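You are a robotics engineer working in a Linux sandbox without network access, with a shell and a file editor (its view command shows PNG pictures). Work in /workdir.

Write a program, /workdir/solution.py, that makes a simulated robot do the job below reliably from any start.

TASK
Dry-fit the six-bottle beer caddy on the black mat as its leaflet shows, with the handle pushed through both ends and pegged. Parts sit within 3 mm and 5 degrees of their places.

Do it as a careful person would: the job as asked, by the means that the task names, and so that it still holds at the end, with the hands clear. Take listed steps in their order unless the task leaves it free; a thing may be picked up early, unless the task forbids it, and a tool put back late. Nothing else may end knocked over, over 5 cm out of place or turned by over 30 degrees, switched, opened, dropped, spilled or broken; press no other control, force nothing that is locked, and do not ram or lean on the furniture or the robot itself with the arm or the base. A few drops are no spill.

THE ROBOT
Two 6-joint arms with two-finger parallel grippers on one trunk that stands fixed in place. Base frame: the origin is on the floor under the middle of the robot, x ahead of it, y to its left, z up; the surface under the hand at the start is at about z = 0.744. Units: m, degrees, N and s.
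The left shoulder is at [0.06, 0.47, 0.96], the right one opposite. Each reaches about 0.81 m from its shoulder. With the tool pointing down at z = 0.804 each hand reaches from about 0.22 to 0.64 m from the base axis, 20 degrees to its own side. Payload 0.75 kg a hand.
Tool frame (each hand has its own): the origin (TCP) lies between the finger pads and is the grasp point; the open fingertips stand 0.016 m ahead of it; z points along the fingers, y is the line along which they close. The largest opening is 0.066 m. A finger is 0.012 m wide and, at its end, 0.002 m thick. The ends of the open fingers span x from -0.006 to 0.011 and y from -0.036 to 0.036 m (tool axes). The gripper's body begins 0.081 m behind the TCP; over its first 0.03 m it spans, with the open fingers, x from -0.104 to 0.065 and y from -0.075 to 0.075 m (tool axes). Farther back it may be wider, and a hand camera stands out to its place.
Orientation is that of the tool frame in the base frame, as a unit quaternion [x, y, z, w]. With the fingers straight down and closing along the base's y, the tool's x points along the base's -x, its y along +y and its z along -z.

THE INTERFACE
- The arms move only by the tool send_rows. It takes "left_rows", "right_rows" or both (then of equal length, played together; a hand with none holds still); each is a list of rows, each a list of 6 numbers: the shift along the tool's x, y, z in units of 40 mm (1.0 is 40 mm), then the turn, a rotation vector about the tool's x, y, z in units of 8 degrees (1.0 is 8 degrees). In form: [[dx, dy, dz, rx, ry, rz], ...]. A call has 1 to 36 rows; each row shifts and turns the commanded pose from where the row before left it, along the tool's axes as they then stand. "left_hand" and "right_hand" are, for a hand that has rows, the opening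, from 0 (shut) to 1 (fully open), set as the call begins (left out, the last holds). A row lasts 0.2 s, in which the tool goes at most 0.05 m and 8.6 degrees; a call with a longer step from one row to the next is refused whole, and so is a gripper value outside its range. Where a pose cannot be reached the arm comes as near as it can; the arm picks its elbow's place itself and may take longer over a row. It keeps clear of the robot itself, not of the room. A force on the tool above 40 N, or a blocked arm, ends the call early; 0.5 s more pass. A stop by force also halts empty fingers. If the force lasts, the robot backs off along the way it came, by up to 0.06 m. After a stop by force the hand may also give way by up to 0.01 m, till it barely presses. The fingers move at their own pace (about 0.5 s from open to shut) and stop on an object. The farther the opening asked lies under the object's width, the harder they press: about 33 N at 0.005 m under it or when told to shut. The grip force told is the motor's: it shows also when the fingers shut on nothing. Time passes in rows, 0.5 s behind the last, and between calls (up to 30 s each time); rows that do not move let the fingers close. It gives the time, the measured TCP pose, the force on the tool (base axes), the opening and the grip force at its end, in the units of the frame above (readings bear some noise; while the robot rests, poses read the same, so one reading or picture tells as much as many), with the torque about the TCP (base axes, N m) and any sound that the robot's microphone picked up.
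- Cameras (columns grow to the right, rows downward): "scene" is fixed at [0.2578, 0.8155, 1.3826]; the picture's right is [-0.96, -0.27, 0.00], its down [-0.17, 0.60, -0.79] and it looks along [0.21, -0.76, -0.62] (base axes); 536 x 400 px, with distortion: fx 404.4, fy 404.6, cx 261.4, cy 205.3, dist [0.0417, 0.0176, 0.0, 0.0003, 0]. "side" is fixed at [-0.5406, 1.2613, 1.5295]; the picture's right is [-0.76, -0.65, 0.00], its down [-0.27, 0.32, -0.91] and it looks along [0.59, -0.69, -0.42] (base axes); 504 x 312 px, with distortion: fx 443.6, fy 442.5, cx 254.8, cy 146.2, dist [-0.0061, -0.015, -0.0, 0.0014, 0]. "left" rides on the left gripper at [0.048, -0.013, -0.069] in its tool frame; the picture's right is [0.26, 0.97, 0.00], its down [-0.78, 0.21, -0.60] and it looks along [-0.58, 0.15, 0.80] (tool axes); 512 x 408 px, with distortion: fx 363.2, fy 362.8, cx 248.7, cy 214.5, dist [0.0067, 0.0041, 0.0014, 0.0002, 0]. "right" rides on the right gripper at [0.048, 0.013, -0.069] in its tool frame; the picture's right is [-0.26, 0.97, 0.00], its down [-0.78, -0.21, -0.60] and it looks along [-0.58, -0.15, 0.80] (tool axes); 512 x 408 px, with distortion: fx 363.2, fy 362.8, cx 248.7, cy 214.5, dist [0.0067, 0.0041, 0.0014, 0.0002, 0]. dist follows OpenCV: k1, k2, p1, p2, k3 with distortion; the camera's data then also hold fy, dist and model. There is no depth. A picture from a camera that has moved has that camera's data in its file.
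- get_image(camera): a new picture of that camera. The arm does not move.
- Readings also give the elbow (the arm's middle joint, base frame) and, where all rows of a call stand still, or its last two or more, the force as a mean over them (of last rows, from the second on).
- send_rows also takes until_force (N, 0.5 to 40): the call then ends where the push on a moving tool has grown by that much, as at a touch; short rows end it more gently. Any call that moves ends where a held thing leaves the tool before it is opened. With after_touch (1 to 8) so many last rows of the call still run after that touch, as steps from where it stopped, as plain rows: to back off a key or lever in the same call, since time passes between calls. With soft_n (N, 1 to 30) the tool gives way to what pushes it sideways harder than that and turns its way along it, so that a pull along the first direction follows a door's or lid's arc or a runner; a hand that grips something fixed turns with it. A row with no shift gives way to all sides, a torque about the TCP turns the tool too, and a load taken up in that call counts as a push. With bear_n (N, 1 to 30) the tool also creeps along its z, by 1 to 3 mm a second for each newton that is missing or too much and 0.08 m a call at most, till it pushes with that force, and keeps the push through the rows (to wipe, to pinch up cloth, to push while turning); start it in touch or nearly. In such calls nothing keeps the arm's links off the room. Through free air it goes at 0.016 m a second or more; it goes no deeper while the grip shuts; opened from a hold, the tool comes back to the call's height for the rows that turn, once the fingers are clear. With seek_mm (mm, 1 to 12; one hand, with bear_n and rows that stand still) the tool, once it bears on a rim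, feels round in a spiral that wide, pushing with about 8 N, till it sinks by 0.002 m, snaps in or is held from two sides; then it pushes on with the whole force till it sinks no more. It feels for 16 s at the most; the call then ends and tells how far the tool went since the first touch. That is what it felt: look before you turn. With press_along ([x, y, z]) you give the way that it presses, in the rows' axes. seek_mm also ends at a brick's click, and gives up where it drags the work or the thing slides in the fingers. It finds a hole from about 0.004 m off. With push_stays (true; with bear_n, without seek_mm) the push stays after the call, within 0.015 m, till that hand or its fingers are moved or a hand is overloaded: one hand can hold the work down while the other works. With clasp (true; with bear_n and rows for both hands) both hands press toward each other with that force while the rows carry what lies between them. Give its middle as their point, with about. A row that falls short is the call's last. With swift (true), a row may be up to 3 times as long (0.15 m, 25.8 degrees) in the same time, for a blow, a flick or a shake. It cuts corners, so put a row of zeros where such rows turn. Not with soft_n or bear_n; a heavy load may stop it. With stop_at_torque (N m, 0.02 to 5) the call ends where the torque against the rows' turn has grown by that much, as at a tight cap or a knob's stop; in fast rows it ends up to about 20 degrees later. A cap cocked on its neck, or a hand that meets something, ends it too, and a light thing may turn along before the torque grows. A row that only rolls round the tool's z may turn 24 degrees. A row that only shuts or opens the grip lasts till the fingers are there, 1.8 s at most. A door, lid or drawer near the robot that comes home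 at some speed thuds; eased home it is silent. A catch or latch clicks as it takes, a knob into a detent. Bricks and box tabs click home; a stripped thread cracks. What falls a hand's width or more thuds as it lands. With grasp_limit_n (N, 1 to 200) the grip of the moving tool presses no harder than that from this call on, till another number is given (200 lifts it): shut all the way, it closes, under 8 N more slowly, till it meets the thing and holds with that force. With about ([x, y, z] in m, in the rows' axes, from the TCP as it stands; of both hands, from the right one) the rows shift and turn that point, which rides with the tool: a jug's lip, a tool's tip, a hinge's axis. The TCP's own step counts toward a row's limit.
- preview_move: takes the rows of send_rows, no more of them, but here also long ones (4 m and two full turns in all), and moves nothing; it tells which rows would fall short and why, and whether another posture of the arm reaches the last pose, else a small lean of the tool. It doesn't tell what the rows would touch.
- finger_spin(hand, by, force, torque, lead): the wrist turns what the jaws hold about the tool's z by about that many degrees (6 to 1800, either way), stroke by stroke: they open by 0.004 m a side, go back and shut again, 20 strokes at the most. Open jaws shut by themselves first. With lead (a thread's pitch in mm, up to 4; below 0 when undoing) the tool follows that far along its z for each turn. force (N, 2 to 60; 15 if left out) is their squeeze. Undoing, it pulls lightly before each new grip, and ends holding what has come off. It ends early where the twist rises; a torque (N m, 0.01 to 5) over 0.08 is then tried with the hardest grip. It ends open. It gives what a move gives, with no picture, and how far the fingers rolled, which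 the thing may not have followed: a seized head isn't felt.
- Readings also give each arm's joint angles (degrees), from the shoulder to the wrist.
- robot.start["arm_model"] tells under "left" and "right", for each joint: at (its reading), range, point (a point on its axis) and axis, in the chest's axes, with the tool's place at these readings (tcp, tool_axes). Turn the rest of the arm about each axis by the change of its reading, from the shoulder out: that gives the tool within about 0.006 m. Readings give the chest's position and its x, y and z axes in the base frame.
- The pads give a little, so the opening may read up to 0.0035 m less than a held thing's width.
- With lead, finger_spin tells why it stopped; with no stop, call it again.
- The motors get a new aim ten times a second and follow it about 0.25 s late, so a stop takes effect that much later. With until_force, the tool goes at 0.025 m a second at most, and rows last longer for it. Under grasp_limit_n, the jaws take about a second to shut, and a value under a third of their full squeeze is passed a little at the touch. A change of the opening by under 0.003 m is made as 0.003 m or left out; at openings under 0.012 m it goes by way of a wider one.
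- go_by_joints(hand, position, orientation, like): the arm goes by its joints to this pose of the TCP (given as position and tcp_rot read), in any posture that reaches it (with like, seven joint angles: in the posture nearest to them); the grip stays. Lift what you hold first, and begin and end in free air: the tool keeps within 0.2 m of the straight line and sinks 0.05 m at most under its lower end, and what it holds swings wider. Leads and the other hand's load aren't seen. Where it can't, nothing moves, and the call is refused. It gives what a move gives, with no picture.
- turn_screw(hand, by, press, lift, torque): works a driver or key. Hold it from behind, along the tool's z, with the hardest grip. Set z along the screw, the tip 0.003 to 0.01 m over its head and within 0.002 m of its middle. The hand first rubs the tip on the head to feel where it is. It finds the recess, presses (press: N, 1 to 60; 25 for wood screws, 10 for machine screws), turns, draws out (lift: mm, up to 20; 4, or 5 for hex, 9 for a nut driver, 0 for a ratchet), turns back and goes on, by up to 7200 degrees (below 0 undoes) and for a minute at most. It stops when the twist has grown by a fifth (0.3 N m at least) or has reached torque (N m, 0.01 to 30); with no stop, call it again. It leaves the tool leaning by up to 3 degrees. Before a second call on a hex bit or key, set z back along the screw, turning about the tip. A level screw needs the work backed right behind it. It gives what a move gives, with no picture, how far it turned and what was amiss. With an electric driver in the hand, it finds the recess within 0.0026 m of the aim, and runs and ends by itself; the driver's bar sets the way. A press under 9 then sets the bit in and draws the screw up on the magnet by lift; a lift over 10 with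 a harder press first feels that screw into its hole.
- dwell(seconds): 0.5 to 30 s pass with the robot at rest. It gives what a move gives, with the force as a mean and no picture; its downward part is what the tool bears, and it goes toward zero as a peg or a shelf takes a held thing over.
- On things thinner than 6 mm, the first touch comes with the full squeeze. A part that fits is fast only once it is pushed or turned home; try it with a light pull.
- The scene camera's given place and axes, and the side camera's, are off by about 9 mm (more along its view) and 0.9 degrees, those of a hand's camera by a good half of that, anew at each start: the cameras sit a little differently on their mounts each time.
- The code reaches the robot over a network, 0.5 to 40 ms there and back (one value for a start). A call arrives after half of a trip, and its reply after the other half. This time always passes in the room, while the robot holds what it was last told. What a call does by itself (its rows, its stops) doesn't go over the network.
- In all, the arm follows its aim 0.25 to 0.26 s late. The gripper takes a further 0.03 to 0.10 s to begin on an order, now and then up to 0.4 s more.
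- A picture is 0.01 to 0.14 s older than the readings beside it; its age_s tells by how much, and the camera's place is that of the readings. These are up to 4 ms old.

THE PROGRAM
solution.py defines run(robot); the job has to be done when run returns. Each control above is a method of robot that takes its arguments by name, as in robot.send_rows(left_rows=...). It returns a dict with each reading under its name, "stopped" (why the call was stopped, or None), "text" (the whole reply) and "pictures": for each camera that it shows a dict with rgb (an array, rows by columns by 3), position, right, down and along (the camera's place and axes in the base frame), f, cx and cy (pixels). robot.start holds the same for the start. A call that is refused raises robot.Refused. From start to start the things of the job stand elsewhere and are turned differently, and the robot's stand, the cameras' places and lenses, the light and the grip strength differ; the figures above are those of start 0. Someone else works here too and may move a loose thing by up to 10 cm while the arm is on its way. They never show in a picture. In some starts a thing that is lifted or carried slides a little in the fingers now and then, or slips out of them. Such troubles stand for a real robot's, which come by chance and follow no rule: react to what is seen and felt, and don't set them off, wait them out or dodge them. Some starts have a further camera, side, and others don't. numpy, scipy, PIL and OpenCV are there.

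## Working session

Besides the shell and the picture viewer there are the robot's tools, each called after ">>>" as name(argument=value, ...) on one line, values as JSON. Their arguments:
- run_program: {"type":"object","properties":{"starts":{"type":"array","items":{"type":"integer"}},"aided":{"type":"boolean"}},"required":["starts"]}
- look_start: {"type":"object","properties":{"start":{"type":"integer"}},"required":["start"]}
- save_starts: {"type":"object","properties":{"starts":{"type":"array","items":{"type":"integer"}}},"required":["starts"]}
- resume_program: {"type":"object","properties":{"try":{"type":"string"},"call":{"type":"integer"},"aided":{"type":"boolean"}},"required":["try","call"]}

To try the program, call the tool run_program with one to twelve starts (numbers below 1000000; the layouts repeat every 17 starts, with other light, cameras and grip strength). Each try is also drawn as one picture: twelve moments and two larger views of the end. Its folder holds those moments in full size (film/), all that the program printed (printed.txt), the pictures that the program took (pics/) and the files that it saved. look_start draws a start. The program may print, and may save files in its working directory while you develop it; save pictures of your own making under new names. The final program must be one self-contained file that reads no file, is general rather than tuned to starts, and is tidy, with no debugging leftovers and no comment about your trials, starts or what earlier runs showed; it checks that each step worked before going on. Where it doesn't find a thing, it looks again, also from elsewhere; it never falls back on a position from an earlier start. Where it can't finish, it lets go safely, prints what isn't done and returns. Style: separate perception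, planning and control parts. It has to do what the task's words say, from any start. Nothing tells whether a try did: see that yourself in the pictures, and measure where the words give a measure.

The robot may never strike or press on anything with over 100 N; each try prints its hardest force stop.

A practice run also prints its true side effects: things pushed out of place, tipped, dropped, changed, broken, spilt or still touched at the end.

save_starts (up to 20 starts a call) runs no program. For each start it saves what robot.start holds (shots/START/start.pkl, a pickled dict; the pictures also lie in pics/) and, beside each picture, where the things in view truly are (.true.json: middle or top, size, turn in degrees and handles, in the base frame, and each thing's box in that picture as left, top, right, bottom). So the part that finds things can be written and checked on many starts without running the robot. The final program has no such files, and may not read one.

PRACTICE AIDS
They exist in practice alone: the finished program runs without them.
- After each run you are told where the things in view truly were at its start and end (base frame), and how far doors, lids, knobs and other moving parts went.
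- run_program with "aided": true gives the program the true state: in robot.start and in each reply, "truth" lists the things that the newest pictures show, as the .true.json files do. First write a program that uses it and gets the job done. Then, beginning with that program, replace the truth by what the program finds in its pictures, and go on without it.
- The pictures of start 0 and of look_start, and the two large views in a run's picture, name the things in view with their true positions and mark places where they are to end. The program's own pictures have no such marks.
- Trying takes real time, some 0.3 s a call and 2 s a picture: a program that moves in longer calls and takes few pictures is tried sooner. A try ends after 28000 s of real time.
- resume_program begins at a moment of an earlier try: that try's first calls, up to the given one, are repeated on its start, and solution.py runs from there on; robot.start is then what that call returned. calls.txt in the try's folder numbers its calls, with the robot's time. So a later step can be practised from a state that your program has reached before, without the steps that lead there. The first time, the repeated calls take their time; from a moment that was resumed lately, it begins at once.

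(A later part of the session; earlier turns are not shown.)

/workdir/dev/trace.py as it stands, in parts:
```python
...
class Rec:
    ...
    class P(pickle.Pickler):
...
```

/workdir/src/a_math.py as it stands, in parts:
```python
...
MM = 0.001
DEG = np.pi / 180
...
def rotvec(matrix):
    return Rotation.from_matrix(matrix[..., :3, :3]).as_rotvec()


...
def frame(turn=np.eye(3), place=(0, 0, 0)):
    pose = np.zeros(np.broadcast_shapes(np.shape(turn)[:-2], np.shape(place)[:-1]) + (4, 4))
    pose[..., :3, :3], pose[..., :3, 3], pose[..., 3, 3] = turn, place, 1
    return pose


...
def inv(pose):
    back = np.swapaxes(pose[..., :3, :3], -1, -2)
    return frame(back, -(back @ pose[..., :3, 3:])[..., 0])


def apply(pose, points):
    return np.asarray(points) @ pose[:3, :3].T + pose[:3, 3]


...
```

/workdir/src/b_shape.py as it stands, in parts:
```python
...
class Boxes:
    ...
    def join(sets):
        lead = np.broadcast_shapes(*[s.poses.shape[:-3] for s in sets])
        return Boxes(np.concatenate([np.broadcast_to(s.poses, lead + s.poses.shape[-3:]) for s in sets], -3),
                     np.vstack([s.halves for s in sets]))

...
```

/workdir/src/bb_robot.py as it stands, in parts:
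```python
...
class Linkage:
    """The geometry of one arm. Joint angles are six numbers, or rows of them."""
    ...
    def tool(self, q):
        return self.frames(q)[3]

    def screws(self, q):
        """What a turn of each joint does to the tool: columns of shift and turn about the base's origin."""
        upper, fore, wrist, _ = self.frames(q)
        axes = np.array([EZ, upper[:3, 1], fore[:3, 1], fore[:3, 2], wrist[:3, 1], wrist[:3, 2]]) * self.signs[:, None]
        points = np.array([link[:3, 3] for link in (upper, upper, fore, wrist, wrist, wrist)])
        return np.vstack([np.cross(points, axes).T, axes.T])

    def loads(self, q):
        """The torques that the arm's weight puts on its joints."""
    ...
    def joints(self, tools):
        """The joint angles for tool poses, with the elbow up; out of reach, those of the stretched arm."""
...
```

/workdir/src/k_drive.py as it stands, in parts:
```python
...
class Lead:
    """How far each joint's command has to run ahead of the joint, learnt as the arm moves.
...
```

View /workdir/v/a.png

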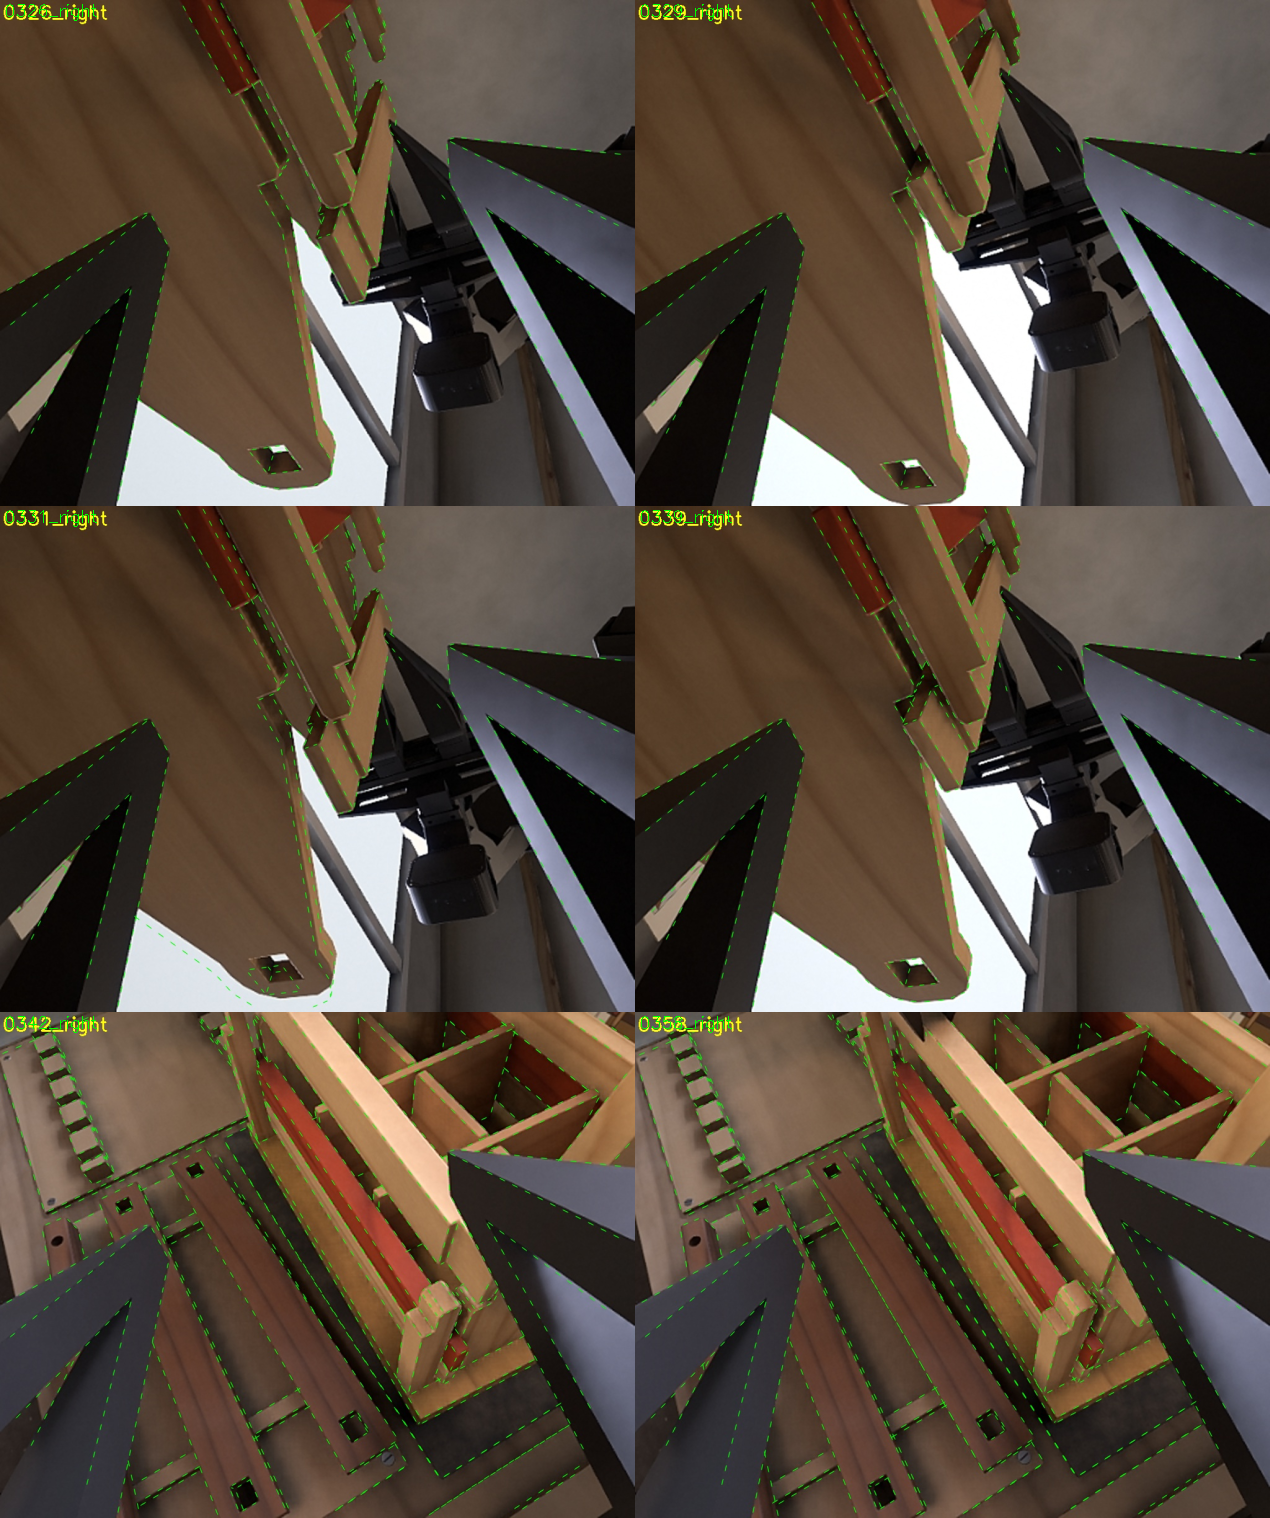

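```bash
cd /workdir; cat > dev/an6.py <<'EOF'
exec(open('/workdir/dev/lib.py').read())
np.set_printoptions(precision=2,suppress=True,linewidth=200)
def load(r):
    f=open(glob.glob('/workdir/runs/%s*/joints.pkl'%r)[0],'rb');out=[]
    while True:
        try: out.append(pickle.load(f))
        except EOFError: return out
if __name__=='__main__':
  D=load(sys.argv[1]);a,b=int(sys.argv[2]),int(sys.argv[3]);last={}
  for n,h,cmd,read,way,terms,clock,F,free in D:
    if h in last and a<=n<=b:
        c0,r0=last[h]
        print(n,h[0],len(cmd),'f' if free else '-','dcmd',(cmd[-1]-c0)[:5]/DEG,'dq',(read-r0)[:5]/DEG,'lead',(cmd[-1]-read)[:5]/DEG,''.join('+' if w>0 else '-' for w in way))
    last[h]=(cmd[-1],read)
EOF
python3 dev/an6.py 012 283 290; python3 dev/an6.py 012 313 337; python3 dev/an6.py 010 133 142;python3 dev/an6.py 010 157 164
```

```text
283 l 9 f dcmd [  0.95   2.71  10.39   0.77 -12.99] dq [  0.99   2.82  10.19   0.49 -12.83] lead [ 0.12 -0.45  0.29  0.25 -0.02] ++++--
285 l 4 f dcmd [ 0.14  0.58  1.38  0.11 -2.04] dq [ 0.05  0.7   1.69  0.31 -2.25] lead [ 0.21 -0.56 -0.03  0.05  0.19] ++++-+
286 l 2 f dcmd [ 0.   -1.97 -0.81 -0.27 -0.17] dq [-0.01 -0.31 -0.72  0.    0.18] lead [ 0.23 -2.22 -0.11 -0.23 -0.16] +----+
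287 l 2 f dcmd [-0.    0.    0.95 -0.05  0.09] dq [-0.02 -0.44  0.69 -0.07 -0.21] lead [ 0.25 -1.78  0.14 -0.21  0.14] +-+--+
288 l 1 - dcmd [0. 0. 0. 0. 0.] dq [ 0.04 -0.08  0.12 -0.07  0.03] lead [ 0.21 -1.71  0.02 -0.14  0.11] +-+--+
289 l 4 f dcmd [ 0.   -3.52 -0.78 -0.12  3.42] dq [ 0.12 -3.26 -0.43 -0.35  3.35] lead [ 0.09 -1.96 -0.34  0.09  0.18] +---++
290 l 22 f dcmd [ 24.28  -7.29 -21.95  49.89  -6.47] dq [ 24.34  -7.09 -22.69  49.26  -5.89] lead [ 0.04 -2.16  0.4   0.72 -0.4 ] +-++--
313 l 34 f dcmd [-41.27 -50.11  70.89  80.18   0.24] dq [-40.91 -49.11  69.46  80.1    0.57] lead [-0.21 -1.37  0.39  0.11 -0.31] --++-+
315 l 9 f dcmd [ -0.31  15.01   2.32  -1.83 -15.79] dq [ -0.44  13.91   2.49  -1.58 -16.  ] lead [-0.08 -0.27  0.22 -0.14 -0.1 ] -++--+
317 l 4 f dcmd [-0.07  2.25 -1.59 -0.26 -1.65] dq [-0.44  2.34 -0.97 -0.15 -1.3 ] lead [ 0.29 -0.35 -0.39 -0.24 -0.46] -+---+
318 l 2 f dcmd [ 0.33  0.2  -0.17 -0.02  0.06] dq [ 0.22  0.2  -0.24 -0.12 -0.  ] lead [ 0.39 -0.35 -0.33 -0.15 -0.4 ] ++---+
319 l 2 f dcmd [ 0.11 -1.75  0.   -0.16  0.46] dq [ 0.26 -0.71 -0.04  0.02 -0.08] lead [ 0.24 -1.39 -0.29 -0.32  0.14] +---++
320 l 1 - dcmd [0. 0. 0. 0. 0.] dq [ 0.   -0.07 -0.01 -0.28 -0.01] lead [ 0.24 -1.32 -0.29 -0.05  0.15] +---++
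321 l 4 f dcmd [ 0.   -4.94 -0.69  0.93  4.95] dq [ 0.14 -4.92 -0.41  0.62  4.79] lead [ 0.1  -1.34 -0.57  0.27  0.32] +--++-
322 l 28 f dcmd [  28.22   43.98 -102.4     9.45   62.89] dq [  28.27   44.1  -103.78    9.71   64.22] lead [ 0.05 -1.46  0.82  0.01 -1.01] -++---
323 r 24 f dcmd [  7.55 -12.15  55.14  48.77   4.44] dq [  7.25 -13.96  54.39  47.89   5.14] lead [ 0.22 -0.37 -0.48  0.13 -0.17] +++++-
325 l 3 f dcmd [ 0.44 -1.58  2.99 -0.92 -2.5 ] dq [ 0.3  -0.04  2.79 -0.65 -2.7 ] lead [ 0.19 -3.01  1.01 -0.26 -0.81] +-+---
327 l 2 f dcmd [ 0.    1.82 -1.   -0.01  0.45] dq [ 0.02 -0.17  0.59 -0.27 -0.61] lead [ 0.18 -1.01 -0.58 -0.    0.25] ++--++
328 l 24 - dcmd [-0.62 -2.85 10.46  2.23 -9.96] dq [-0.51 -1.57  9.8   1.89 -9.6 ] lead [ 0.07 -2.29  0.08  0.34 -0.11] --++--
330 l 7 - dcmd [  1.36   8.08 -20.91  -3.78  16.63] dq [  1.12   8.17 -22.68  -3.3   17.41] lead [ 0.3  -2.38  1.85 -0.14 -0.89] ++--++
332 l 2 f dcmd [ 0.02 -2.32  2.19 -0.06 -1.18] dq [ 0.05 -1.34  2.27 -0.01 -1.02] lead [ 0.27 -3.36  1.77 -0.19 -1.05] +-+--+
334 l 2 f dcmd [ 0.01  0.   -0.78  0.09  0.69] dq [ 0.04 -0.05 -0.87 -0.09  0.72] lead [ 0.24 -3.31  1.85 -0.01 -1.07] +-+-++
335 l 2 f dcmd [ 0.09 -0.   -0.38 -0.19 -0.27] dq [ 0.18 -0.19  0.29 -0.32 -0.61] lead [ 0.15 -3.12  1.19  0.12 -0.73] +-+--+
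336 l 2 f dcmd [ 0.    0.    0.52 -0.11  0.2 ] dq [ 0.02 -0.31  1.1  -0.13 -0.38] lead [ 0.13 -2.81  0.61  0.13 -0.15] +-+-++
337 l 2 f dcmd [-0.    0.    0.52  0.27  0.  ] dq [ 0.   -0.61  1.08  0.1  -0.22] lead [ 0.13 -2.2   0.04  0.3   0.07] +-++++
134 r 5 f dcmd [ 0.35  1.14  3.89 -1.12 -3.57] dq [ 0.12  1.28  2.84 -0.9  -3.12] lead [ 0.1  -0.16 -0.63 -0.26 -0.21] +++--+
136 r 2 f dcmd [-0.    0.    0.02 -0.05 -0.12] dq [-0.    0.01  0.06  0.03 -0.04] lead [ 0.1  -0.17 -0.66 -0.34 -0.29] +++--+
137 r 2 f dcmd [ 0.    0.    0.06 -0.03 -0.06] dq [ 0.    0.12  0.04 -0.01 -0.03] lead [ 0.09 -0.29 -0.64 -0.36 -0.32] +++--+
138 r 2 f dcmd [ 0.   -1.67  0.05  0.04 -0.02] dq [ 0.02 -0.02  0.53 -0.19 -0.66] lead [ 0.07 -1.94 -1.12 -0.13  0.32] +-+--+
139 r 2 f dcmd [-0.3  -0.22  0.37 -0.14 -0.32] dq [-0.   -0.11  0.04 -0.01 -0.01] lead [-0.22 -2.04 -0.79 -0.27  0.01] --+--+
140 r 11 - dcmd [ 0.3   2.84 -0.12 -0.71 -1.34] dq [-0.05  1.01  0.4  -0.58 -1.11] lead [ 0.12 -0.21 -1.31 -0.4  -0.23] ++---+
142 r 12 - dcmd [-0.49  5.04  3.27 -2.98 -5.92] dq [-0.17  4.65  3.   -3.17 -6.41] lead [-0.2   0.18 -1.04 -0.22  0.26] -++--+
158 r 5 f dcmd [-0.    1.7   2.74 -0.72 -1.51] dq [ 0.    2.14  1.8  -0.84 -1.46] lead [ 0.07 -0.07 -1.59 -0.25  0.27] +++--+
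160 r 2 f dcmd [ 0.11 -2.15  0.57 -0.17 -0.32] dq [ 0.04 -0.52  0.7  -0.08 -0.56] lead [ 0.14 -1.7  -1.71 -0.34  0.52] +-+--+
161 r 2 f dcmd [-0.   -0.41  0.53 -0.16 -0.3 ] dq [ 0.04 -0.13  0.15 -0.04 -0.  ] lead [ 0.1  -1.98 -1.33 -0.46  0.22] +-+--+
162 r 2 f dcmd [ 0.   -0.21  0.22 -0.08 -0.07] dq [-0.01 -0.04 -0.02  0.06 -0.02] lead [ 0.1  -2.15 -1.08 -0.6   0.16] +-+--+
163 r 2 f dcmd [ 0.   -0.01 -0.02 -0.01  0.  ] dq [ 0.    0.01 -0.07 -0.02 -0.01] lead [ 0.1  -2.17 -1.03 -0.59  0.18] +-+--+
164 r 11 - dcmd [ 0.03  3.3  -0.71 -0.58 -0.73] dq [ 0.05  0.81  0.71 -0.91 -0.9 ] lead [ 0.09  0.32 -2.45 -0.26  0.35] ++---+
```

```bash
cd /workdir; cat > dev/an7.py <<'EOF'
src=open('/workdir/dev/an6.py').read().split("if __name__")[0];exec(src)
for hand in 'left','right':
  L=Linkage(hand);P=Lead(L)
  for r in sys.argv[1:]:
    for n,h,cmd,read,way,terms,clock,F,free in load(r):
        if h!=hand or not free or len(cmd)<12: continue
        res=cmd[-1]-read-np.sum(terms*P.value,1)
        T=L.tool(read);d=L.tool(read+res)
        print(n,h[0],len(cmd),'q',(read/DEG).round(0),'res',res/DEG,'xyz',((d[:3,3]-T[:3,3])/MM).round(1),'wrist',((apply(d,[0,0,-.2])-apply(T,[0,0,-.2]))/MM).round(1),'rot',(rotvec(d@inv(T))/DEG).round(1))
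EOF
python3 dev/an7.py 010 011 012
```

```text
41 l 12 q [ 18. -23. 107.   5.  82.  20.] res [-0.35  0.63 -0.13 -0.02  0.22 -0.63] xyz [ 1.7  1.4 -2.5] wrist [ 3.8  0.3 -2. ] rot [ 0.4  0.6 -0.3]
43 l 14 q [29. 60. 47. 85. 62. 30.] res [-0.02 -0.14  0.23  0.1  -0.04 -0.73] xyz [-0.   0.3  0.5] wrist [-0.2  0.3  0.3] rot [-0.1 -0.6 -0.1]
82 l 44 q [ 47.  33.  91. -91.  43. -63.] res [-0.    0.06 -0.15  0.58 -0.03 -0.13] xyz [-0.1  0.1 -0.9] wrist [ 0.4 -0.3  0.1] rot [-0.3  0.3  0.2]
106 l 29 q [ 18. -22. 108.   5.  82.  19.] res [ 0.16  0.43 -0.16  0.07  0.31  0.32] xyz [ 0.  -1.1 -1.4] wrist [ 2.  -1.4 -1. ] rot [0.1 0.6 0.1]
108 l 20 q [ 71.  48.  84. -68.  79.  11.] res [ 0.02  0.12 -0.52  0.32  0.21 -0.27] xyz [-0.1 -1.2  0.5] wrist [ 0.4 -1.7  1. ] rot [-0.1  0.1  0.2]
130 l 17 q [ 18. -23. 108.   5.  82.  19.] res [-0.03  0.73 -0.27  0.08  0.21  0.1 ] xyz [ 1.6 -0.7 -2.1] wrist [ 3.8 -1.2 -1.7] rot [0.1 0.7 0.1]
171 l 12 q [22. 33. 82. 11. 81. 21.] res [ 0.34 -0.06 -0.05  0.11 -0.17  0.22] xyz [-0.4 -3.   0.5] wrist [-1.1 -2.6  0.7] rot [-0.1 -0.2 -0.1]
179 l 18 q [ 30.  28. 116. 110.  76.  40.] res [ 0.24  0.24  0.04  0.1  -0.15 -0.03] xyz [-1.2 -1.2 -2.3] wrist [-0.9 -1.3 -1.7] rot [ 0.2  0.2 -0.1]
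193 l 46 q [  48.   37.   70.  -36.   21. -117.] res [-0.02  0.2  -0.26  0.02 -0.27 -0.01] xyz [ 0.8 -1.2  0.3] wrist [ 0.7 -0.4 -0.5] rot [-0.2 -0.2 -0.1]
209 l 21 q [  17.   37.   78.   12.   89. -164.] res [ 0.28 -0.43  0.13  0.    0.16 -0.09] xyz [-1.2 -1.8  3. ] wrist [-1.6 -2.1  3.1] rot [-0.1 -0.1 -0.4]
216 l 26 q [ 41.  51.  39.  24.  78. -55.] res [-0.03  0.1   0.17 -0.06 -0.35  0.11] xyz [ 0.9  0.  -1.9] wrist [ 0.4  0.1 -1.9] rot [ 0.  -0.   0.3]
209 l 21 q [  17.   37.   77.   12.   89. -164.] res [ 0.39 -0.42  0.22 -0.11  0.13  0.08] xyz [-1.8 -2.1  2.5] wrist [-2.  -3.   2.6] rot [ 0.1 -0.1 -0.4]
216 l 26 q [ 41.  51.  39.  24.  77. -54.] res [-0.06  0.32 -1.04 -0.26  0.68  0.31] xyz [1.4 0.4 2. ] wrist [ 0.9 -0.1  2.3] rot [ 0.2 -0.1  0.1]
228 l 16 q [  37.   27.   90.    5.   63. -143.] res [ 0.19  0.08 -0.18  0.04  0.39  0.12] xyz [-1.4 -1.   0.2] wrist [-0.4 -1.5  0.2] rot [ 0.1  0.3 -0.1]
236 l 23 q [  36.   21.   85.   85.   66. -115.] res [-0.02 -0.13  0.32  0.2  -0.   -0.36] xyz [-0.5  0.5 -0.3] wrist [-0.6  0.6 -0.6] rot [-0.1 -0.1  0. ]
246 l 27 q [ 52.  53.  57. -85.  47. -18.] res [ 0.39  0.06 -0.02  0.09  0.15  0.39] xyz [-3.  -3.1 -0.7] wrist [-2.9 -2.4 -0.5] rot [-0.4  0.1 -0.1]
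260 l 30 q [  26.   43.   66.   15.   93. -155.] res [ 0.02  0.01 -0.05  0.14 -0.14 -0.14] xyz [ 0.3 -0.9  0. ] wrist [ 0.  -0.2  0.2] rot [-0.2 -0.1 -0.1]
267 l 30 q [ 41.  54.  32.  21.  82. -52.] res [ 0.08 -1.43  2.56  0.01 -1.2  -0.48] xyz [-2.3  1.2  1. ] wrist [-2.7  1.3  0.9] rot [-0.1 -0.2 -0.1]
281 l 22 q [12. 35. 80. 10. 88. 11.] res [ 0.32 -0.05 -0.04  0.03  0.3   0.18] xyz [-1.3 -2.2  0.9] wrist [-0.6 -2.7  0.6] rot [ 0.1  0.2 -0.2]
290 l 22 q [ 37.  28.  69.  59.  70. -92.] res [-0.11 -0.17  0.37 -0.06 -0.16 -0.47] xyz [ 0.6  1.3 -0.8] wrist [-0.1  1.3 -0.5] rot [ 0.  -0.3  0. ]
301 l 24 q [ 54.  49.  62. -78.  42. -74.] res [ 0.31  0.1  -0.34  0.49  0.23 -0.32] xyz [-2.2 -2.6  0.3] wrist [-2.  -2.3  0.7] rot [-0.1  0.2 -0.1]
313 l 34 q [ 13.  -0. 131.   2.  43.  16.] res [-0.06  0.16  0.24 -0.01 -0.04 -0.  ] xyz [-1.7  0.7 -1.9] wrist [-0.5  0.4 -1.7] rot [0.1 0.3 0. ]
322 l 28 q [ 41.  55.  28.  10.  94. -51.] res [ 0.2  -0.9   0.78 -0.08 -0.74 -0.12] xyz [-0.6 -1.9  5.1] wrist [-2.9 -0.1  5. ] rot [-0.5 -0.7 -0.2]
17 r 17 q [ 45.  44.  70.  27.  17. 114.] res [ 0.06  0.27 -0.73 -0.77  0.45  0.86] xyz [0.7 1.6 0.9] wrist [0.9 1.6 1. ] rot [-0.   0.1  0. ]
19 r 15 q [ 20. -22. 108.  -1.  78.  17.] res [ 0.77  0.58 -0.37 -0.19  0.25  0.81] xyz [ 0.4  3.7 -0.9] wrist [ 1.8  4.1 -0.5] rot [-0.1  0.4 -0. ]
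34 r 26 q [  41.    1.  149. -125.   45.  -30.] res [-0.11  0.03 -0.17  0.17  0.15  0.01] xyz [ 1.2 -0.6  0.9] wrist [0.9 0.2 0.3] rot [ 0.1 -0.2 -0.3]
42 r 14 q [ 52.  34.  90. -89.  48. -67.] res [-0.01  0.29 -0.27  0.8   0.03 -0.27] xyz [-0.1 -0.3 -2.9] wrist [ 0.7  0.8 -1.2] rot [ 0.1  0.5 -0.4]
64 r 30 q [12.  3. 91. -5. 70. 10.] res [ 0.06  0.21 -0.08  0.22 -0.07 -0.01] xyz [ 0.6  1.4 -1. ] wrist [ 0.9  0.6 -0.9] rot [0.2 0.1 0.1]
72 r 18 q [62. 17. 71. -2. 76. -2.] res [-0.27  0.39 -0.46  0.09  0.28 -0.14] xyz [ 2.3 -0.  -0.8] wrist [ 2.7  0.6 -0.6] rot [-0.2  0.1 -0.1]
83 r 34 q [  66.   36.  105. -138.   30. -108.] res [ 0.34 -0.24 -0.21  1.05  0.   -1.04] xyz [-1.5  1.8  3. ] wrist [-1.9  1.9  2.4] rot [ 0.  -0.2 -0. ]
99 r 48 q [ 49.  18. 104. -21.  81. 143.] res [ 0.01  0.17 -0.38  0.11  0.38  0.15] xyz [0.3 0.7 0.7] wrist [0.9 1.1 0.5] rot [-0.1  0.  -0.3]
107 r 29 q [ 50.  58.  42. -16.  46. -11.] res [-0.01  0.34 -0.78 -0.    0.52  0.01] xyz [0.8 0.3 0.4] wrist [0.7 0.7 0.5] rot [-0.1  0.  -0.2]
121 r 25 q [ 51.  12. 121. -57.  33. -87.] res [-0.18  0.07 -1.03  0.96  0.49 -1.16] xyz [3.6 2.1 3.9] wrist [3.2 2.3 3.6] rot [ 0.1 -0.1 -0.2]
131 r 20 q [  55.   44.   56.  -37.   62. -113.] res [ 0.01  0.45 -0.93  0.42  0.51 -0.31] xyz [ 0.2  1.5 -0.1] wrist [1.  1.5 0.5] rot [ 0.1  0.3 -0.1]
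147 r 14 q [  55.    9.  142. -101.   40.  -40.] res [-0.02  0.54 -0.35 -0.22  0.08  0.29] xyz [ 1.2  1.3 -1.4] wrist [ 1.1  1.5 -1.5] rot [-0. -0. -0.]
156 r 19 q [  63.   57.   37.  -52.   68. -104.] res [-0.08  0.93 -1.78  0.24  0.6  -0.39] xyz [ 1.6  1.  -0.2] wrist [ 1.6  1.5 -0.2] rot [ 0.2 -0.  -0.3]
178 r 26 q [ 20. -23. 108.  -1.  79.  17.] res [ 0.36  0.6  -0.27 -0.13 -0.05  0.54] xyz [ 1.7  2.1 -1.4] wrist [ 2.5  2.5 -1.1] rot [-0.1  0.3 -0.2]
180 r 12 q [ 46.   3.  90.  38.  51. -49.] res [-0.49  0.26 -1.27 -0.04  0.74  0.25] xyz [ 4.2 -0.5  5.8] wrist [ 3.4 -1.1  4.9] rot [ 0.3 -0.1 -0.2]
191 r 39 q [16. 54. 53. 64. 64. 82.] res [ 0.19  0.63 -1.07 -0.26  0.01  0.24] xyz [ 1.5  2.2 -1. ] wrist [ 1.5  2.4 -0.8] rot [-0.1 -0.3  0.1]
217 r 22 q [ 34.  23. 118. 100.  39. -52.] res [-0.2  -0.04 -0.64 -0.48  0.02  0.48] xyz [3.7 0.7 3.1] wrist [2.8 0.4 2.4] rot [ 0.2 -0.3 -0.1]
217 r 16 q [ 32.  24. 124. 130.  61. -71.] res [-0.08 -0.39 -0.47 -0.24 -0.16  0.21] xyz [2.1 0.9 4.9] wrist [2.  0.7 3.6] rot [ 0.3 -0.6  0. ]
237 r 19 q [ 59.  -6.  71.  -0.  66. -21.] res [-0.03  0.44 -0.23 -0.36 -0.04  0.04] xyz [ 2.5  1.3 -1.6] wrist [ 1.6  2.3 -1.2] rot [-0.3 -0.2 -0.2]
245 r 34 q [16. 55. 51. 64. 65. 82.] res [-0.04 -0.29  0.17 -0.25 -0.27 -0.13] xyz [ 0.8 -0.9  1.4] wrist [-0.3 -0.5  2. ] rot [-0.2 -0.4 -0.1]
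268 r 21 q [ 32.  25. 120. 111.  35. -83.] res [ 0.31 -0.07 -0.9  -0.45 -0.71  0.49] xyz [3.4 3.4 3.2] wrist [2.2 3.7 3.1] rot [-0.2 -0.7  0. ]
291 r 16 q [ 52.  -3.  73.   7.  65. -22.] res [ 0.26  0.65 -0.58 -0.56  0.01  0.18] xyz [ 1.8  2.9 -1.3] wrist [ 1.   3.7 -0.9] rot [-0.3 -0.2 -0.1]
300 r 37 q [16. 54. 53. 64. 64. 81.] res [ 0.08  0.61 -1.34 -0.72  0.11  0.92] xyz [ 2.4  0.7 -0.5] wrist [2.1 1.4 0.7] rot [-0.4 -0.  -0.1]
323 r 24 q [  19.   41.  114.  115.   70. -149.] res [ 0.07 -0.18 -0.68 -0.21 -0.39  0.13] xyz [3.2 1.5 2.7] wrist [3.2 1.6 2.7] rot [-0.1 -0.7  0.1]
341 r 24 q [ 36.  13. 123. 121.  30.  31.] res [ 0.28  0.34 -0.63  0.2  -0.54  0.  ] xyz [2.  2.4 0. ] wrist [1.3 2.9 0.3] rot [-0.2 -0.1 -0.2]
```

```bash
cd /workdir; ls runs/00[1-8]*/ | grep -v "^$" | tr '\n' ' '; echo; cat dev/ex3.py | head -30; cat dev/an5.py
```

```text
runs/002_start4/: pics runs/003_start0/: calls.txt film film.png log.pkl pics printed.txt solution.py runs/004_start4/: calls.txt film film.png log.pkl pics printed.txt solution.py runs/005_start4/: calls.txt film film.png log.pkl pics printed.txt solution.py runs/006_start4/: calls.txt film film.png log.pkl pics printed.txt solution.py runs/007_start2/: calls.txt film film.png lead.pkl pics printed.txt solution.py runs/008_start2/: calls.txt ck film film.png log.txt ov pics printed.txt solution.py 
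def run(robot):
    b=Bot(robot)
    T=T_(ori(0,30),[0.52,-0.11,0.95])
    b.goq('right',T,hand=0.3)
    for i in range(8): b.send('right',[[0.]*6])
    for i in range(4): b.send('right',[[0.]*6]*5)
    for i in range(20):
        T=T.copy();T[2,3]-=0.002;b.go('right',T,wait=0)
    for i in range(20):
        T=T.copy();T[2,3]+=0.002;b.go('right',T,wait=0)
    for ax in (0,1):
      for s in (1,-1):
        for i in range(12):
            T=T.copy();T[ax,3]+=0.001*s;b.go('right',T,wait=0)
    for i in range(6):
        T=T.copy();T[2,3]-=0.01;b.go('right',T,wait=0,step=0.002)
    b.save()
    print(robot.preview_move(right_rows=[[0,0,3.,0,0,0]]))
exec(open('dev/base0.py').read())
np.set_printoptions(precision=2,suppress=True,linewidth=170)
L=pickle.load(open('runs/006_start4/log.pkl','rb'))[1:]
p0=L[0][2][:3,3]
for i,e in enumerate(L):
    T=pose(e[3],'right');q=np.degrees(ik('right',T)-ik('right',e[2]))
    if i<62 or i>98 or i%2: print('%3d %5.1f'%(i,e[3]['clock']),' '.join('%5.1f'%x for x in np.r_[1000*(e[2][:3,3]-p0),1000*(T[:3,3]-p0)]),'|',' '.join('%5.2f'%x for x in np.degrees(rvec(T[:3,:3]@e[2][:3,:3].T))),'|',' '.join('%5.2f'%x for x in q))
```

```bash
cd /workdir; cat > dev/an8.py <<'EOF'
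exec(open('/workdir/dev/lib.py').read())
np.set_printoptions(precision=2,suppress=True,linewidth=200)
X=[];Y=[];G=[];R=[]
for run in ('003_start0','004_start4','005_start4','006_start4'):
  L=pickle.load(open('runs/%s/log.pkl'%run,'rb'))
  for e in L:
    try:
        h,T,r=e[1],e[2],e[3];K=Linkage(h)
    except Exception as x: continue
    if not isinstance(r,dict) or T is None or np.shape(T)!=(4,4): continue
    told=frame(Rotation.from_quat(r[h+'_tcp_rot']).as_matrix(),r[h+'_position']);q=K.joints(told)
    F,M=np.array(r[h+'_contact_force']),np.array(r[h+'_moment'])
    tau=np.r_[F,M+np.cross(told[:3,3],F)]@K.screws(q)
    X.append(tau);Y.append((K.joints(T)-q)/DEG);G.append(K.loads(q));R.append((run[:3],h[0]))
X,Y,G=map(np.array,(X,Y,G));print(len(X),e[:2],r['right_contact_force'],r['right_moment'])
for run in sorted(set(R)):
  m=np.array([x==run for x in R])&(np.abs(Y).max(1)<4);print(run,m.sum())
  if m.sum()<8: continue
  for j in range(6):
    A=np.c_[X[m,j],G[m,j],np.ones(m.sum())];c=np.linalg.lstsq(A,Y[m,j],rcond=None)[0];print('  j',j+1,c.round(3),'rms %.3f of %.3f'%(np.std(A@c-Y[m,j]),np.std(Y[m,j])),'tau range',np.percentile(X[m,j],[5,95]))
EOF
python3 dev/an8.py
```

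```text
326 ('move', 'right') [1.7, 1.9, 4.6] [-0.08, 0.23, -0.12]
('004', 'l') 17
  j 1 [-0.01  0.   -0.06] rms 0.207 of 0.207 tau range [-1.51  2.02]
  j 2 [-0.29  0.08 -1.65] rms 0.993 of 1.146 tau range [-1.77  4.06]
  j 3 [-0.04  0.74 -1.61] rms 0.696 of 0.767 tau range [-4.43  5.49]
  j 4 [-0.23 -1.89 -0.38] rms 0.364 of 0.657 tau range [-0.74  0.25]
  j 5 [-0.02 -0.63 -0.81] rms 0.374 of 0.420 tau range [-3.39  5.15]
  j 6 [ -0.85 -17.85  -0.18] rms 0.380 of 0.847 tau range [-0.09  0.09]
('004', 'r') 12
  j 1 [-0.07  0.    0.16] rms 0.216 of 0.223 tau range [-1.12  1.21]
  j 2 [-0.31 -0.06  0.08] rms 0.635 of 0.745 tau range [-1.18  2.17]
  j 3 [-0.15 -0.26  0.74] rms 0.439 of 0.634 tau range [-3.11  3.54]
  j 4 [-0.46  0.81 -0.42] rms 0.306 of 0.388 tau range [-0.75  0.42]
  j 5 [0.06 0.39 0.05] rms 0.328 of 0.350 tau range [-2.23  2.3 ]
  j 6 [-0.94  2.6   0.42] rms 0.327 of 0.335 tau range [-0.09  0.09]
('005', 'l') 177
  j 1 [-0.01  0.    0.02] rms 0.100 of 0.101 tau range [-0.73  0.66]
  j 2 [-0.2   0.03 -0.55] rms 0.290 of 0.383 tau range [-1.01  3.06]
  j 3 [-0.02 -0.39  1.82] rms 0.247 of 0.251 tau range [-3.56  3.28]
  j 4 [-0.48  0.77 -0.49] rms 0.282 of 0.287 tau range [-0.18  0.13]
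  j 5 [-0.09 -0.04 -0.19] rms 0.190 of 0.218 tau range [-2.15  1.37]
  j 6 [-1.09 10.98  0.27] rms 0.279 of 0.292 tau range [-0.11  0.11]
('005', 'r') 9
  j 1 [0.07 0.   0.04] rms 0.187 of 0.189 tau range [-0.41  0.71]
  j 2 [ 0.28  0.07 -0.23] rms 0.092 of 0.139 tau range [-0.69 -0.19]
  j 3 [-0.07  0.16 -0.93] rms 0.117 of 0.165 tau range [-3.1   2.16]
  j 4 [-2.45 -1.35 -0.32] rms 0.403 of 0.553 tau range [-0.28  0.12]
  j 5 [-0.   -1.76  0.43] rms 0.178 of 0.253 tau range [-1.97  1.13]
  j 6 [-2.12  5.   -0.2 ] rms 0.584 of 0.663 tau range [-0.14  0.09]
('006', 'r') 107
  j 1 [-0.01  0.   -0.03] rms 0.137 of 0.137 tau range [-1.22  1.38]
  j 2 [-0.16 -4.72 42.4 ] rms 0.481 of 0.675 tau range [-2.6   3.61]
  j 3 [-0.13  0.91 -3.85] rms 0.250 of 0.445 tau range [-4.08  4.26]
  j 4 [ 0.25 -2.14  0.48] rms 0.104 of 0.121 tau range [-0.27  0.42]
  j 5 [ 0.04 -9.56  2.47] rms 0.193 of 0.223 tau range [-3.39  3.  ]
  j 6 [ 1.71 50.92 -0.07] rms 0.121 of 0.153 tau range [-0.06  0.06]
```

```bash
cd /workdir; cat > dev/an9.py <<'EOF'
exec(open('/workdir/dev/lib.py').read())
np.set_printoptions(precision=2,suppress=True,linewidth=200)
L=pickle.load(open('runs/006_start4/log.pkl','rb'))[1:];K=Linkage('right');h='right'
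W=[];Y=[];Q=[]
for e in L:
    T,r=e[2],e[3];told=frame(Rotation.from_quat(r[h+'_tcp_rot']).as_matrix(),r[h+'_position']);q=K.joints(told)
    W.append(np.r_[r[h+'_contact_force'],r[h+'_moment']]);Y.append((K.joints(T)-q)/DEG);Q.append(q)
W,Y,Q=map(np.array,(W,Y,Q))
for i in list(range(8,20))+list(range(30,40))+list(range(53,70)):
    q=Q[i];p=K.tool(q)[:3,3];S=K.screws(q);F=W[i,:3]
    print(i,Y[i],W[i],(np.r_[F,np.cross(p,F)]@S),(np.r_[0,0,0,W[i,3:]]@S))
EOF
python3 dev/an9.py
```

```text
8 [-0.08  0.43 -0.39 -0.28 -0.3  -0.03] [-8.1  -7.2   0.4  -0.07  0.19 -0.08] [-0.38 -0.14  2.33  0.21  1.97  0.  ] [-0.08  0.18  0.18  0.1   0.19  0.03]
9 [-0.08  0.4  -0.33 -0.29 -0.32 -0.02] [-7.5  -7.    0.1  -0.1   0.17 -0.07] [-0.51  0.03  2.31  0.18  1.89 -0.  ] [-0.07  0.19  0.19  0.06  0.2   0.01]
10 [-0.08  0.38 -0.31 -0.29 -0.32 -0.  ] [-7.   -7.1   0.9  -0.03  0.13 -0.07] [-0.73 -0.43  1.95  0.06  1.81  0.  ] [-0.07  0.11  0.11  0.08  0.13  0.05]
11 [-0.08  0.35 -0.25 -0.3  -0.35  0.01] [-6.5  -5.1   0.3  -0.06  0.16 -0.03] [ 0.   -0.1   1.76  0.24  1.47  0.  ] [-0.03  0.16  0.16  0.08  0.15 -0.  ]
12 [-0.08  0.32 -0.2  -0.3  -0.37  0.02] [-5.   -4.9   0.7  -0.03  0.12 -0.06] [-0.44 -0.34  1.34  0.05  1.26 -0.  ] [-0.06  0.11  0.11  0.07  0.12  0.04]
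13 [-0.11  0.41  0.06 -0.3  -0.55 -0.03] [-5.8  -4.5   1.7  -0.11  0.26 -0.1 ] [ 0.03 -0.92  1.04  0.12  1.22  0.  ] [-0.1   0.26  0.26  0.12  0.27  0.03]
14 [-0.12  0.44  0.23 -0.22 -0.52 -0.04] [ 1.4   1.2   4.3  -0.1   0.23 -0.1 ] [ 0.05 -2.51 -1.99 -0.34 -0.59 -0.  ] [-0.1   0.23  0.23  0.11  0.25  0.04]
15 [-0.11  0.45  0.34 -0.33 -0.54  0.04] [-1.    0.5   4.8  -0.09  0.23 -0.12] [ 0.59 -2.78 -1.68 -0.16 -0.27  0.  ] [-0.12  0.23  0.23  0.12  0.25  0.06]
16 [-0.06  0.35  0.38 -0.41 -0.37  0.08] [ 1.4   2.3   5.   -0.14  0.27 -0.13] [ 0.55 -2.93 -2.43 -0.28 -0.81  0.  ] [-0.13  0.29  0.29  0.12  0.31  0.04]
17 [-0.07  0.22  0.63 -0.44 -0.47  0.13] [ 0.9   0.9   5.8  -0.14  0.24 -0.12] [ 0.09 -3.39 -2.42 -0.41 -0.58  0.  ] [-0.12  0.27  0.27  0.09  0.29  0.04]
18 [-0.08  0.31  0.57 -0.44 -0.51  0.13] [ 1.8   2.2   4.9  -0.12  0.24 -0.11] [ 0.36 -2.89 -2.45 -0.33 -0.83 -0.  ] [-0.11  0.25  0.25  0.11  0.27  0.04]
19 [-0.09  0.26  0.59 -0.35 -0.39  0.17] [-0.1   0.5   4.9  -0.15  0.23 -0.13] [ 0.27 -2.85 -1.86 -0.27 -0.36  0.  ] [-0.13  0.27  0.27  0.08  0.29  0.04]
30 [-0.09  0.27  0.4  -0.23 -0.34 -0.02] [ 0.    0.9   4.   -0.12  0.21 -0.13] [ 0.41 -2.35 -1.6  -0.19 -0.37 -0.  ] [-0.13  0.23  0.23  0.1   0.26  0.05]
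31 [-0.04  0.26  0.43 -0.33 -0.25  0.06] [ 1.2   1.2   4.2  -0.15  0.22 -0.14] [ 0.12 -2.51 -1.95 -0.32 -0.55 -0.  ] [-0.14  0.26  0.26  0.09  0.29  0.05]
32 [-0.08  0.17  0.66 -0.28 -0.48  0.07] [ 1.    0.9   5.6  -0.13  0.19 -0.11] [ 0.05 -3.32 -2.36 -0.41 -0.56  0.  ] [-0.11  0.23  0.23  0.07  0.24  0.03]
33 [-0.05  0.12  0.22 -0.26 -0.09 -0.08] [ 3.7   3.5   3.6   0.01  0.02 -0.04] [ 0.27 -2.32 -2.6  -0.36 -1.14 -0.  ] [-0.04  0.01  0.01  0.03  0.02  0.04]
34 [-0.06 -0.06  0.06 -0.11 -0.03 -0.24] [-2.5  -1.7   0.    0.16 -0.21  0.14] [0.12 0.14 0.76 0.14 0.52 0.  ] [ 0.14 -0.26 -0.26 -0.07 -0.29 -0.04]
35 [-0.02 -0.19 -0.04 -0.18 -0.11 -0.08] [-4.2  -3.4  -2.    0.13 -0.23  0.13] [-0.05  1.41  2.1   0.32  1.08  0.  ] [ 0.13 -0.25 -0.25 -0.1  -0.27 -0.05]
36 [-0.02 -0.29 -0.24 -0.12  0.01 -0.19] [-5.4  -6.4  -1.8   0.11 -0.18  0.09] [-0.99  1.43  2.79  0.18  1.68 -0.  ] [ 0.09 -0.21 -0.21 -0.07 -0.22 -0.02]
37 [-0.08 -0.39 -0.06 -0.06 -0.19 -0.21] [-8.2  -6.8  -2.6   0.1  -0.22  0.11] [-0.17  1.98  3.64  0.53  2.06  0.  ] [ 0.11 -0.23 -0.23 -0.11 -0.24 -0.04]
38 [-0.08 -0.47 -0.3   0.04  0.11 -0.39] [-4.3  -4.6  -3.1   0.13 -0.19  0.12] [-0.56  2.07  2.72  0.3   1.35  0.  ] [ 0.12 -0.23 -0.23 -0.07 -0.25 -0.04]
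39 [-0.06 -0.62 -0.37 -0.11 -0.07 -0.3 ] [-2.6  -3.3  -4.3   0.09 -0.2   0.09] [-0.58  2.67  2.6   0.3   1.03  0.  ] [ 0.09 -0.2  -0.2  -0.1  -0.21 -0.03]
53 [-0.11 -1.33 -0.37 -0.12 -0.   -0.15] [ 3.6   3.5  -6.6   0.13 -0.24  0.1 ] [ 0.31  3.69  1.17  0.37 -0.59 -0.  ] [ 0.1  -0.26 -0.26 -0.1  -0.27 -0.02]
54 [-0.09 -1.17 -0.5  -0.13 -0.03 -0.12] [ 2.4   1.   -7.3   0.11 -0.22  0.08] [-0.4   4.17  2.05  0.31 -0.02  0.  ] [ 0.08 -0.23 -0.23 -0.09 -0.24 -0.01]
55 [-0.07 -0.98  0.08 -0.26 -0.19  0.01] [-4.   -3.4  -4.6   0.1  -0.26  0.14] [-0.13  2.78  2.88  0.45  1.22  0.  ] [ 0.14 -0.25 -0.25 -0.14 -0.28 -0.07]
56 [-0.18 -0.79 -0.22 -0.1  -0.06 -0.2 ] [-2.8  -3.5  -4.7   0.11 -0.21  0.12] [-0.61  2.82  2.74  0.3   1.12  0.  ] [ 0.12 -0.23 -0.23 -0.09 -0.25 -0.05]
57 [-0.25 -0.64 -0.45 -0.05 -0.02 -0.31] [-3.6  -3.   -4.3   0.12 -0.22  0.1 ] [-0.09  2.59  2.64  0.42  1.1   0.  ] [ 0.1  -0.24 -0.24 -0.09 -0.25 -0.03]
58 [-0.29 -0.56 -0.33  0.07 -0.15 -0.45] [-4.8  -5.1  -4.3   0.06 -0.16  0.05] [-0.63  2.63  3.17  0.35  1.56  0.  ] [ 0.05 -0.16 -0.16 -0.08 -0.16 -0.01]
59 [-0.24 -0.28 -0.45 -0.01  0.12 -0.39] [-7.1  -6.8  -3.4   0.12 -0.23  0.11] [-0.59  2.14  3.48  0.38  2.03 -0.  ] [ 0.11 -0.25 -0.25 -0.1  -0.26 -0.04]
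60 [-0.16 -0.2  -0.06 -0.1  -0.14 -0.26] [-10.7   -9.4   -2.5    0.09  -0.23   0.12] [-0.52  1.64  4.12  0.47  2.77  0.  ] [ 0.12 -0.23 -0.23 -0.12 -0.25 -0.06]
61 [-0.13 -0.06 -0.26 -0.1  -0.07 -0.26] [-10.8   -9.5   -2.9    0.09  -0.22   0.12] [-0.55  1.88  4.29  0.49  2.82  0.  ] [ 0.12 -0.22 -0.22 -0.11 -0.24 -0.06]
62 [-0.18  0.07 -0.03 -0.09 -0.28 -0.32] [-12.5  -11.4   -2.8    0.14  -0.24   0.12] [-0.83  1.81  4.78  0.48  3.3  -0.  ] [ 0.12 -0.27 -0.27 -0.09 -0.29 -0.03]
63 [-0.21  0.13 -0.1  -0.08 -0.1  -0.27] [-13.2  -12.    -2.1    0.15  -0.22   0.09] [-0.86  1.4   4.72  0.45  3.42 -0.  ] [ 0.09 -0.26 -0.26 -0.06 -0.27 -0.  ]
64 [-0.19  0.24 -0.22 -0.08 -0.09 -0.26] [-12.4  -12.3   -2.1    0.11  -0.23   0.07] [-1.3   1.39  4.63  0.31  3.38 -0.  ] [ 0.07 -0.24 -0.24 -0.09 -0.24 -0.01]
65 [-0.1   0.06  0.11 -0.14 -0.2  -0.1 ] [-12.2  -11.5   -2.6    0.12  -0.23   0.12] [-1.    1.68  4.66  0.4   3.27 -0.  ] [ 0.12 -0.25 -0.25 -0.09 -0.27 -0.04]
66 [-0.01 -0.14  0.47 -0.29 -0.39 -0.  ] [ 3.1   4.5   2.6  -0.17  0.2  -0.12] [ 1.   -1.58 -2.14 -0.07 -1.2   0.  ] [-0.12  0.26  0.26  0.04  0.29  0.02]
67 [ 0.09 -0.28  0.45 -0.4  -0.31 -0.02] [ 5.3   5.7   4.2  -0.14  0.22 -0.11] [ 0.77 -2.55 -3.27 -0.31 -1.72  0.  ] [-0.11  0.26  0.26  0.07  0.27  0.03]
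68 [ 0.17 -0.45  0.72 -0.45 -0.38  0.11] [2.   0.8  2.   0.05 0.04 0.04] [-0.35 -1.2  -1.18 -0.29 -0.46  0.  ] [ 0.04 -0.01 -0.01  0.06 -0.03 -0.01]
69 [ 0.2  -0.64  0.84 -0.39 -0.54  0.13] [ 8.2   7.6   2.1   0.01  0.1  -0.04] [ 0.61 -1.37 -3.27 -0.32 -2.2   0.  ] [-0.04  0.06  0.06  0.08  0.07  0.04]
```

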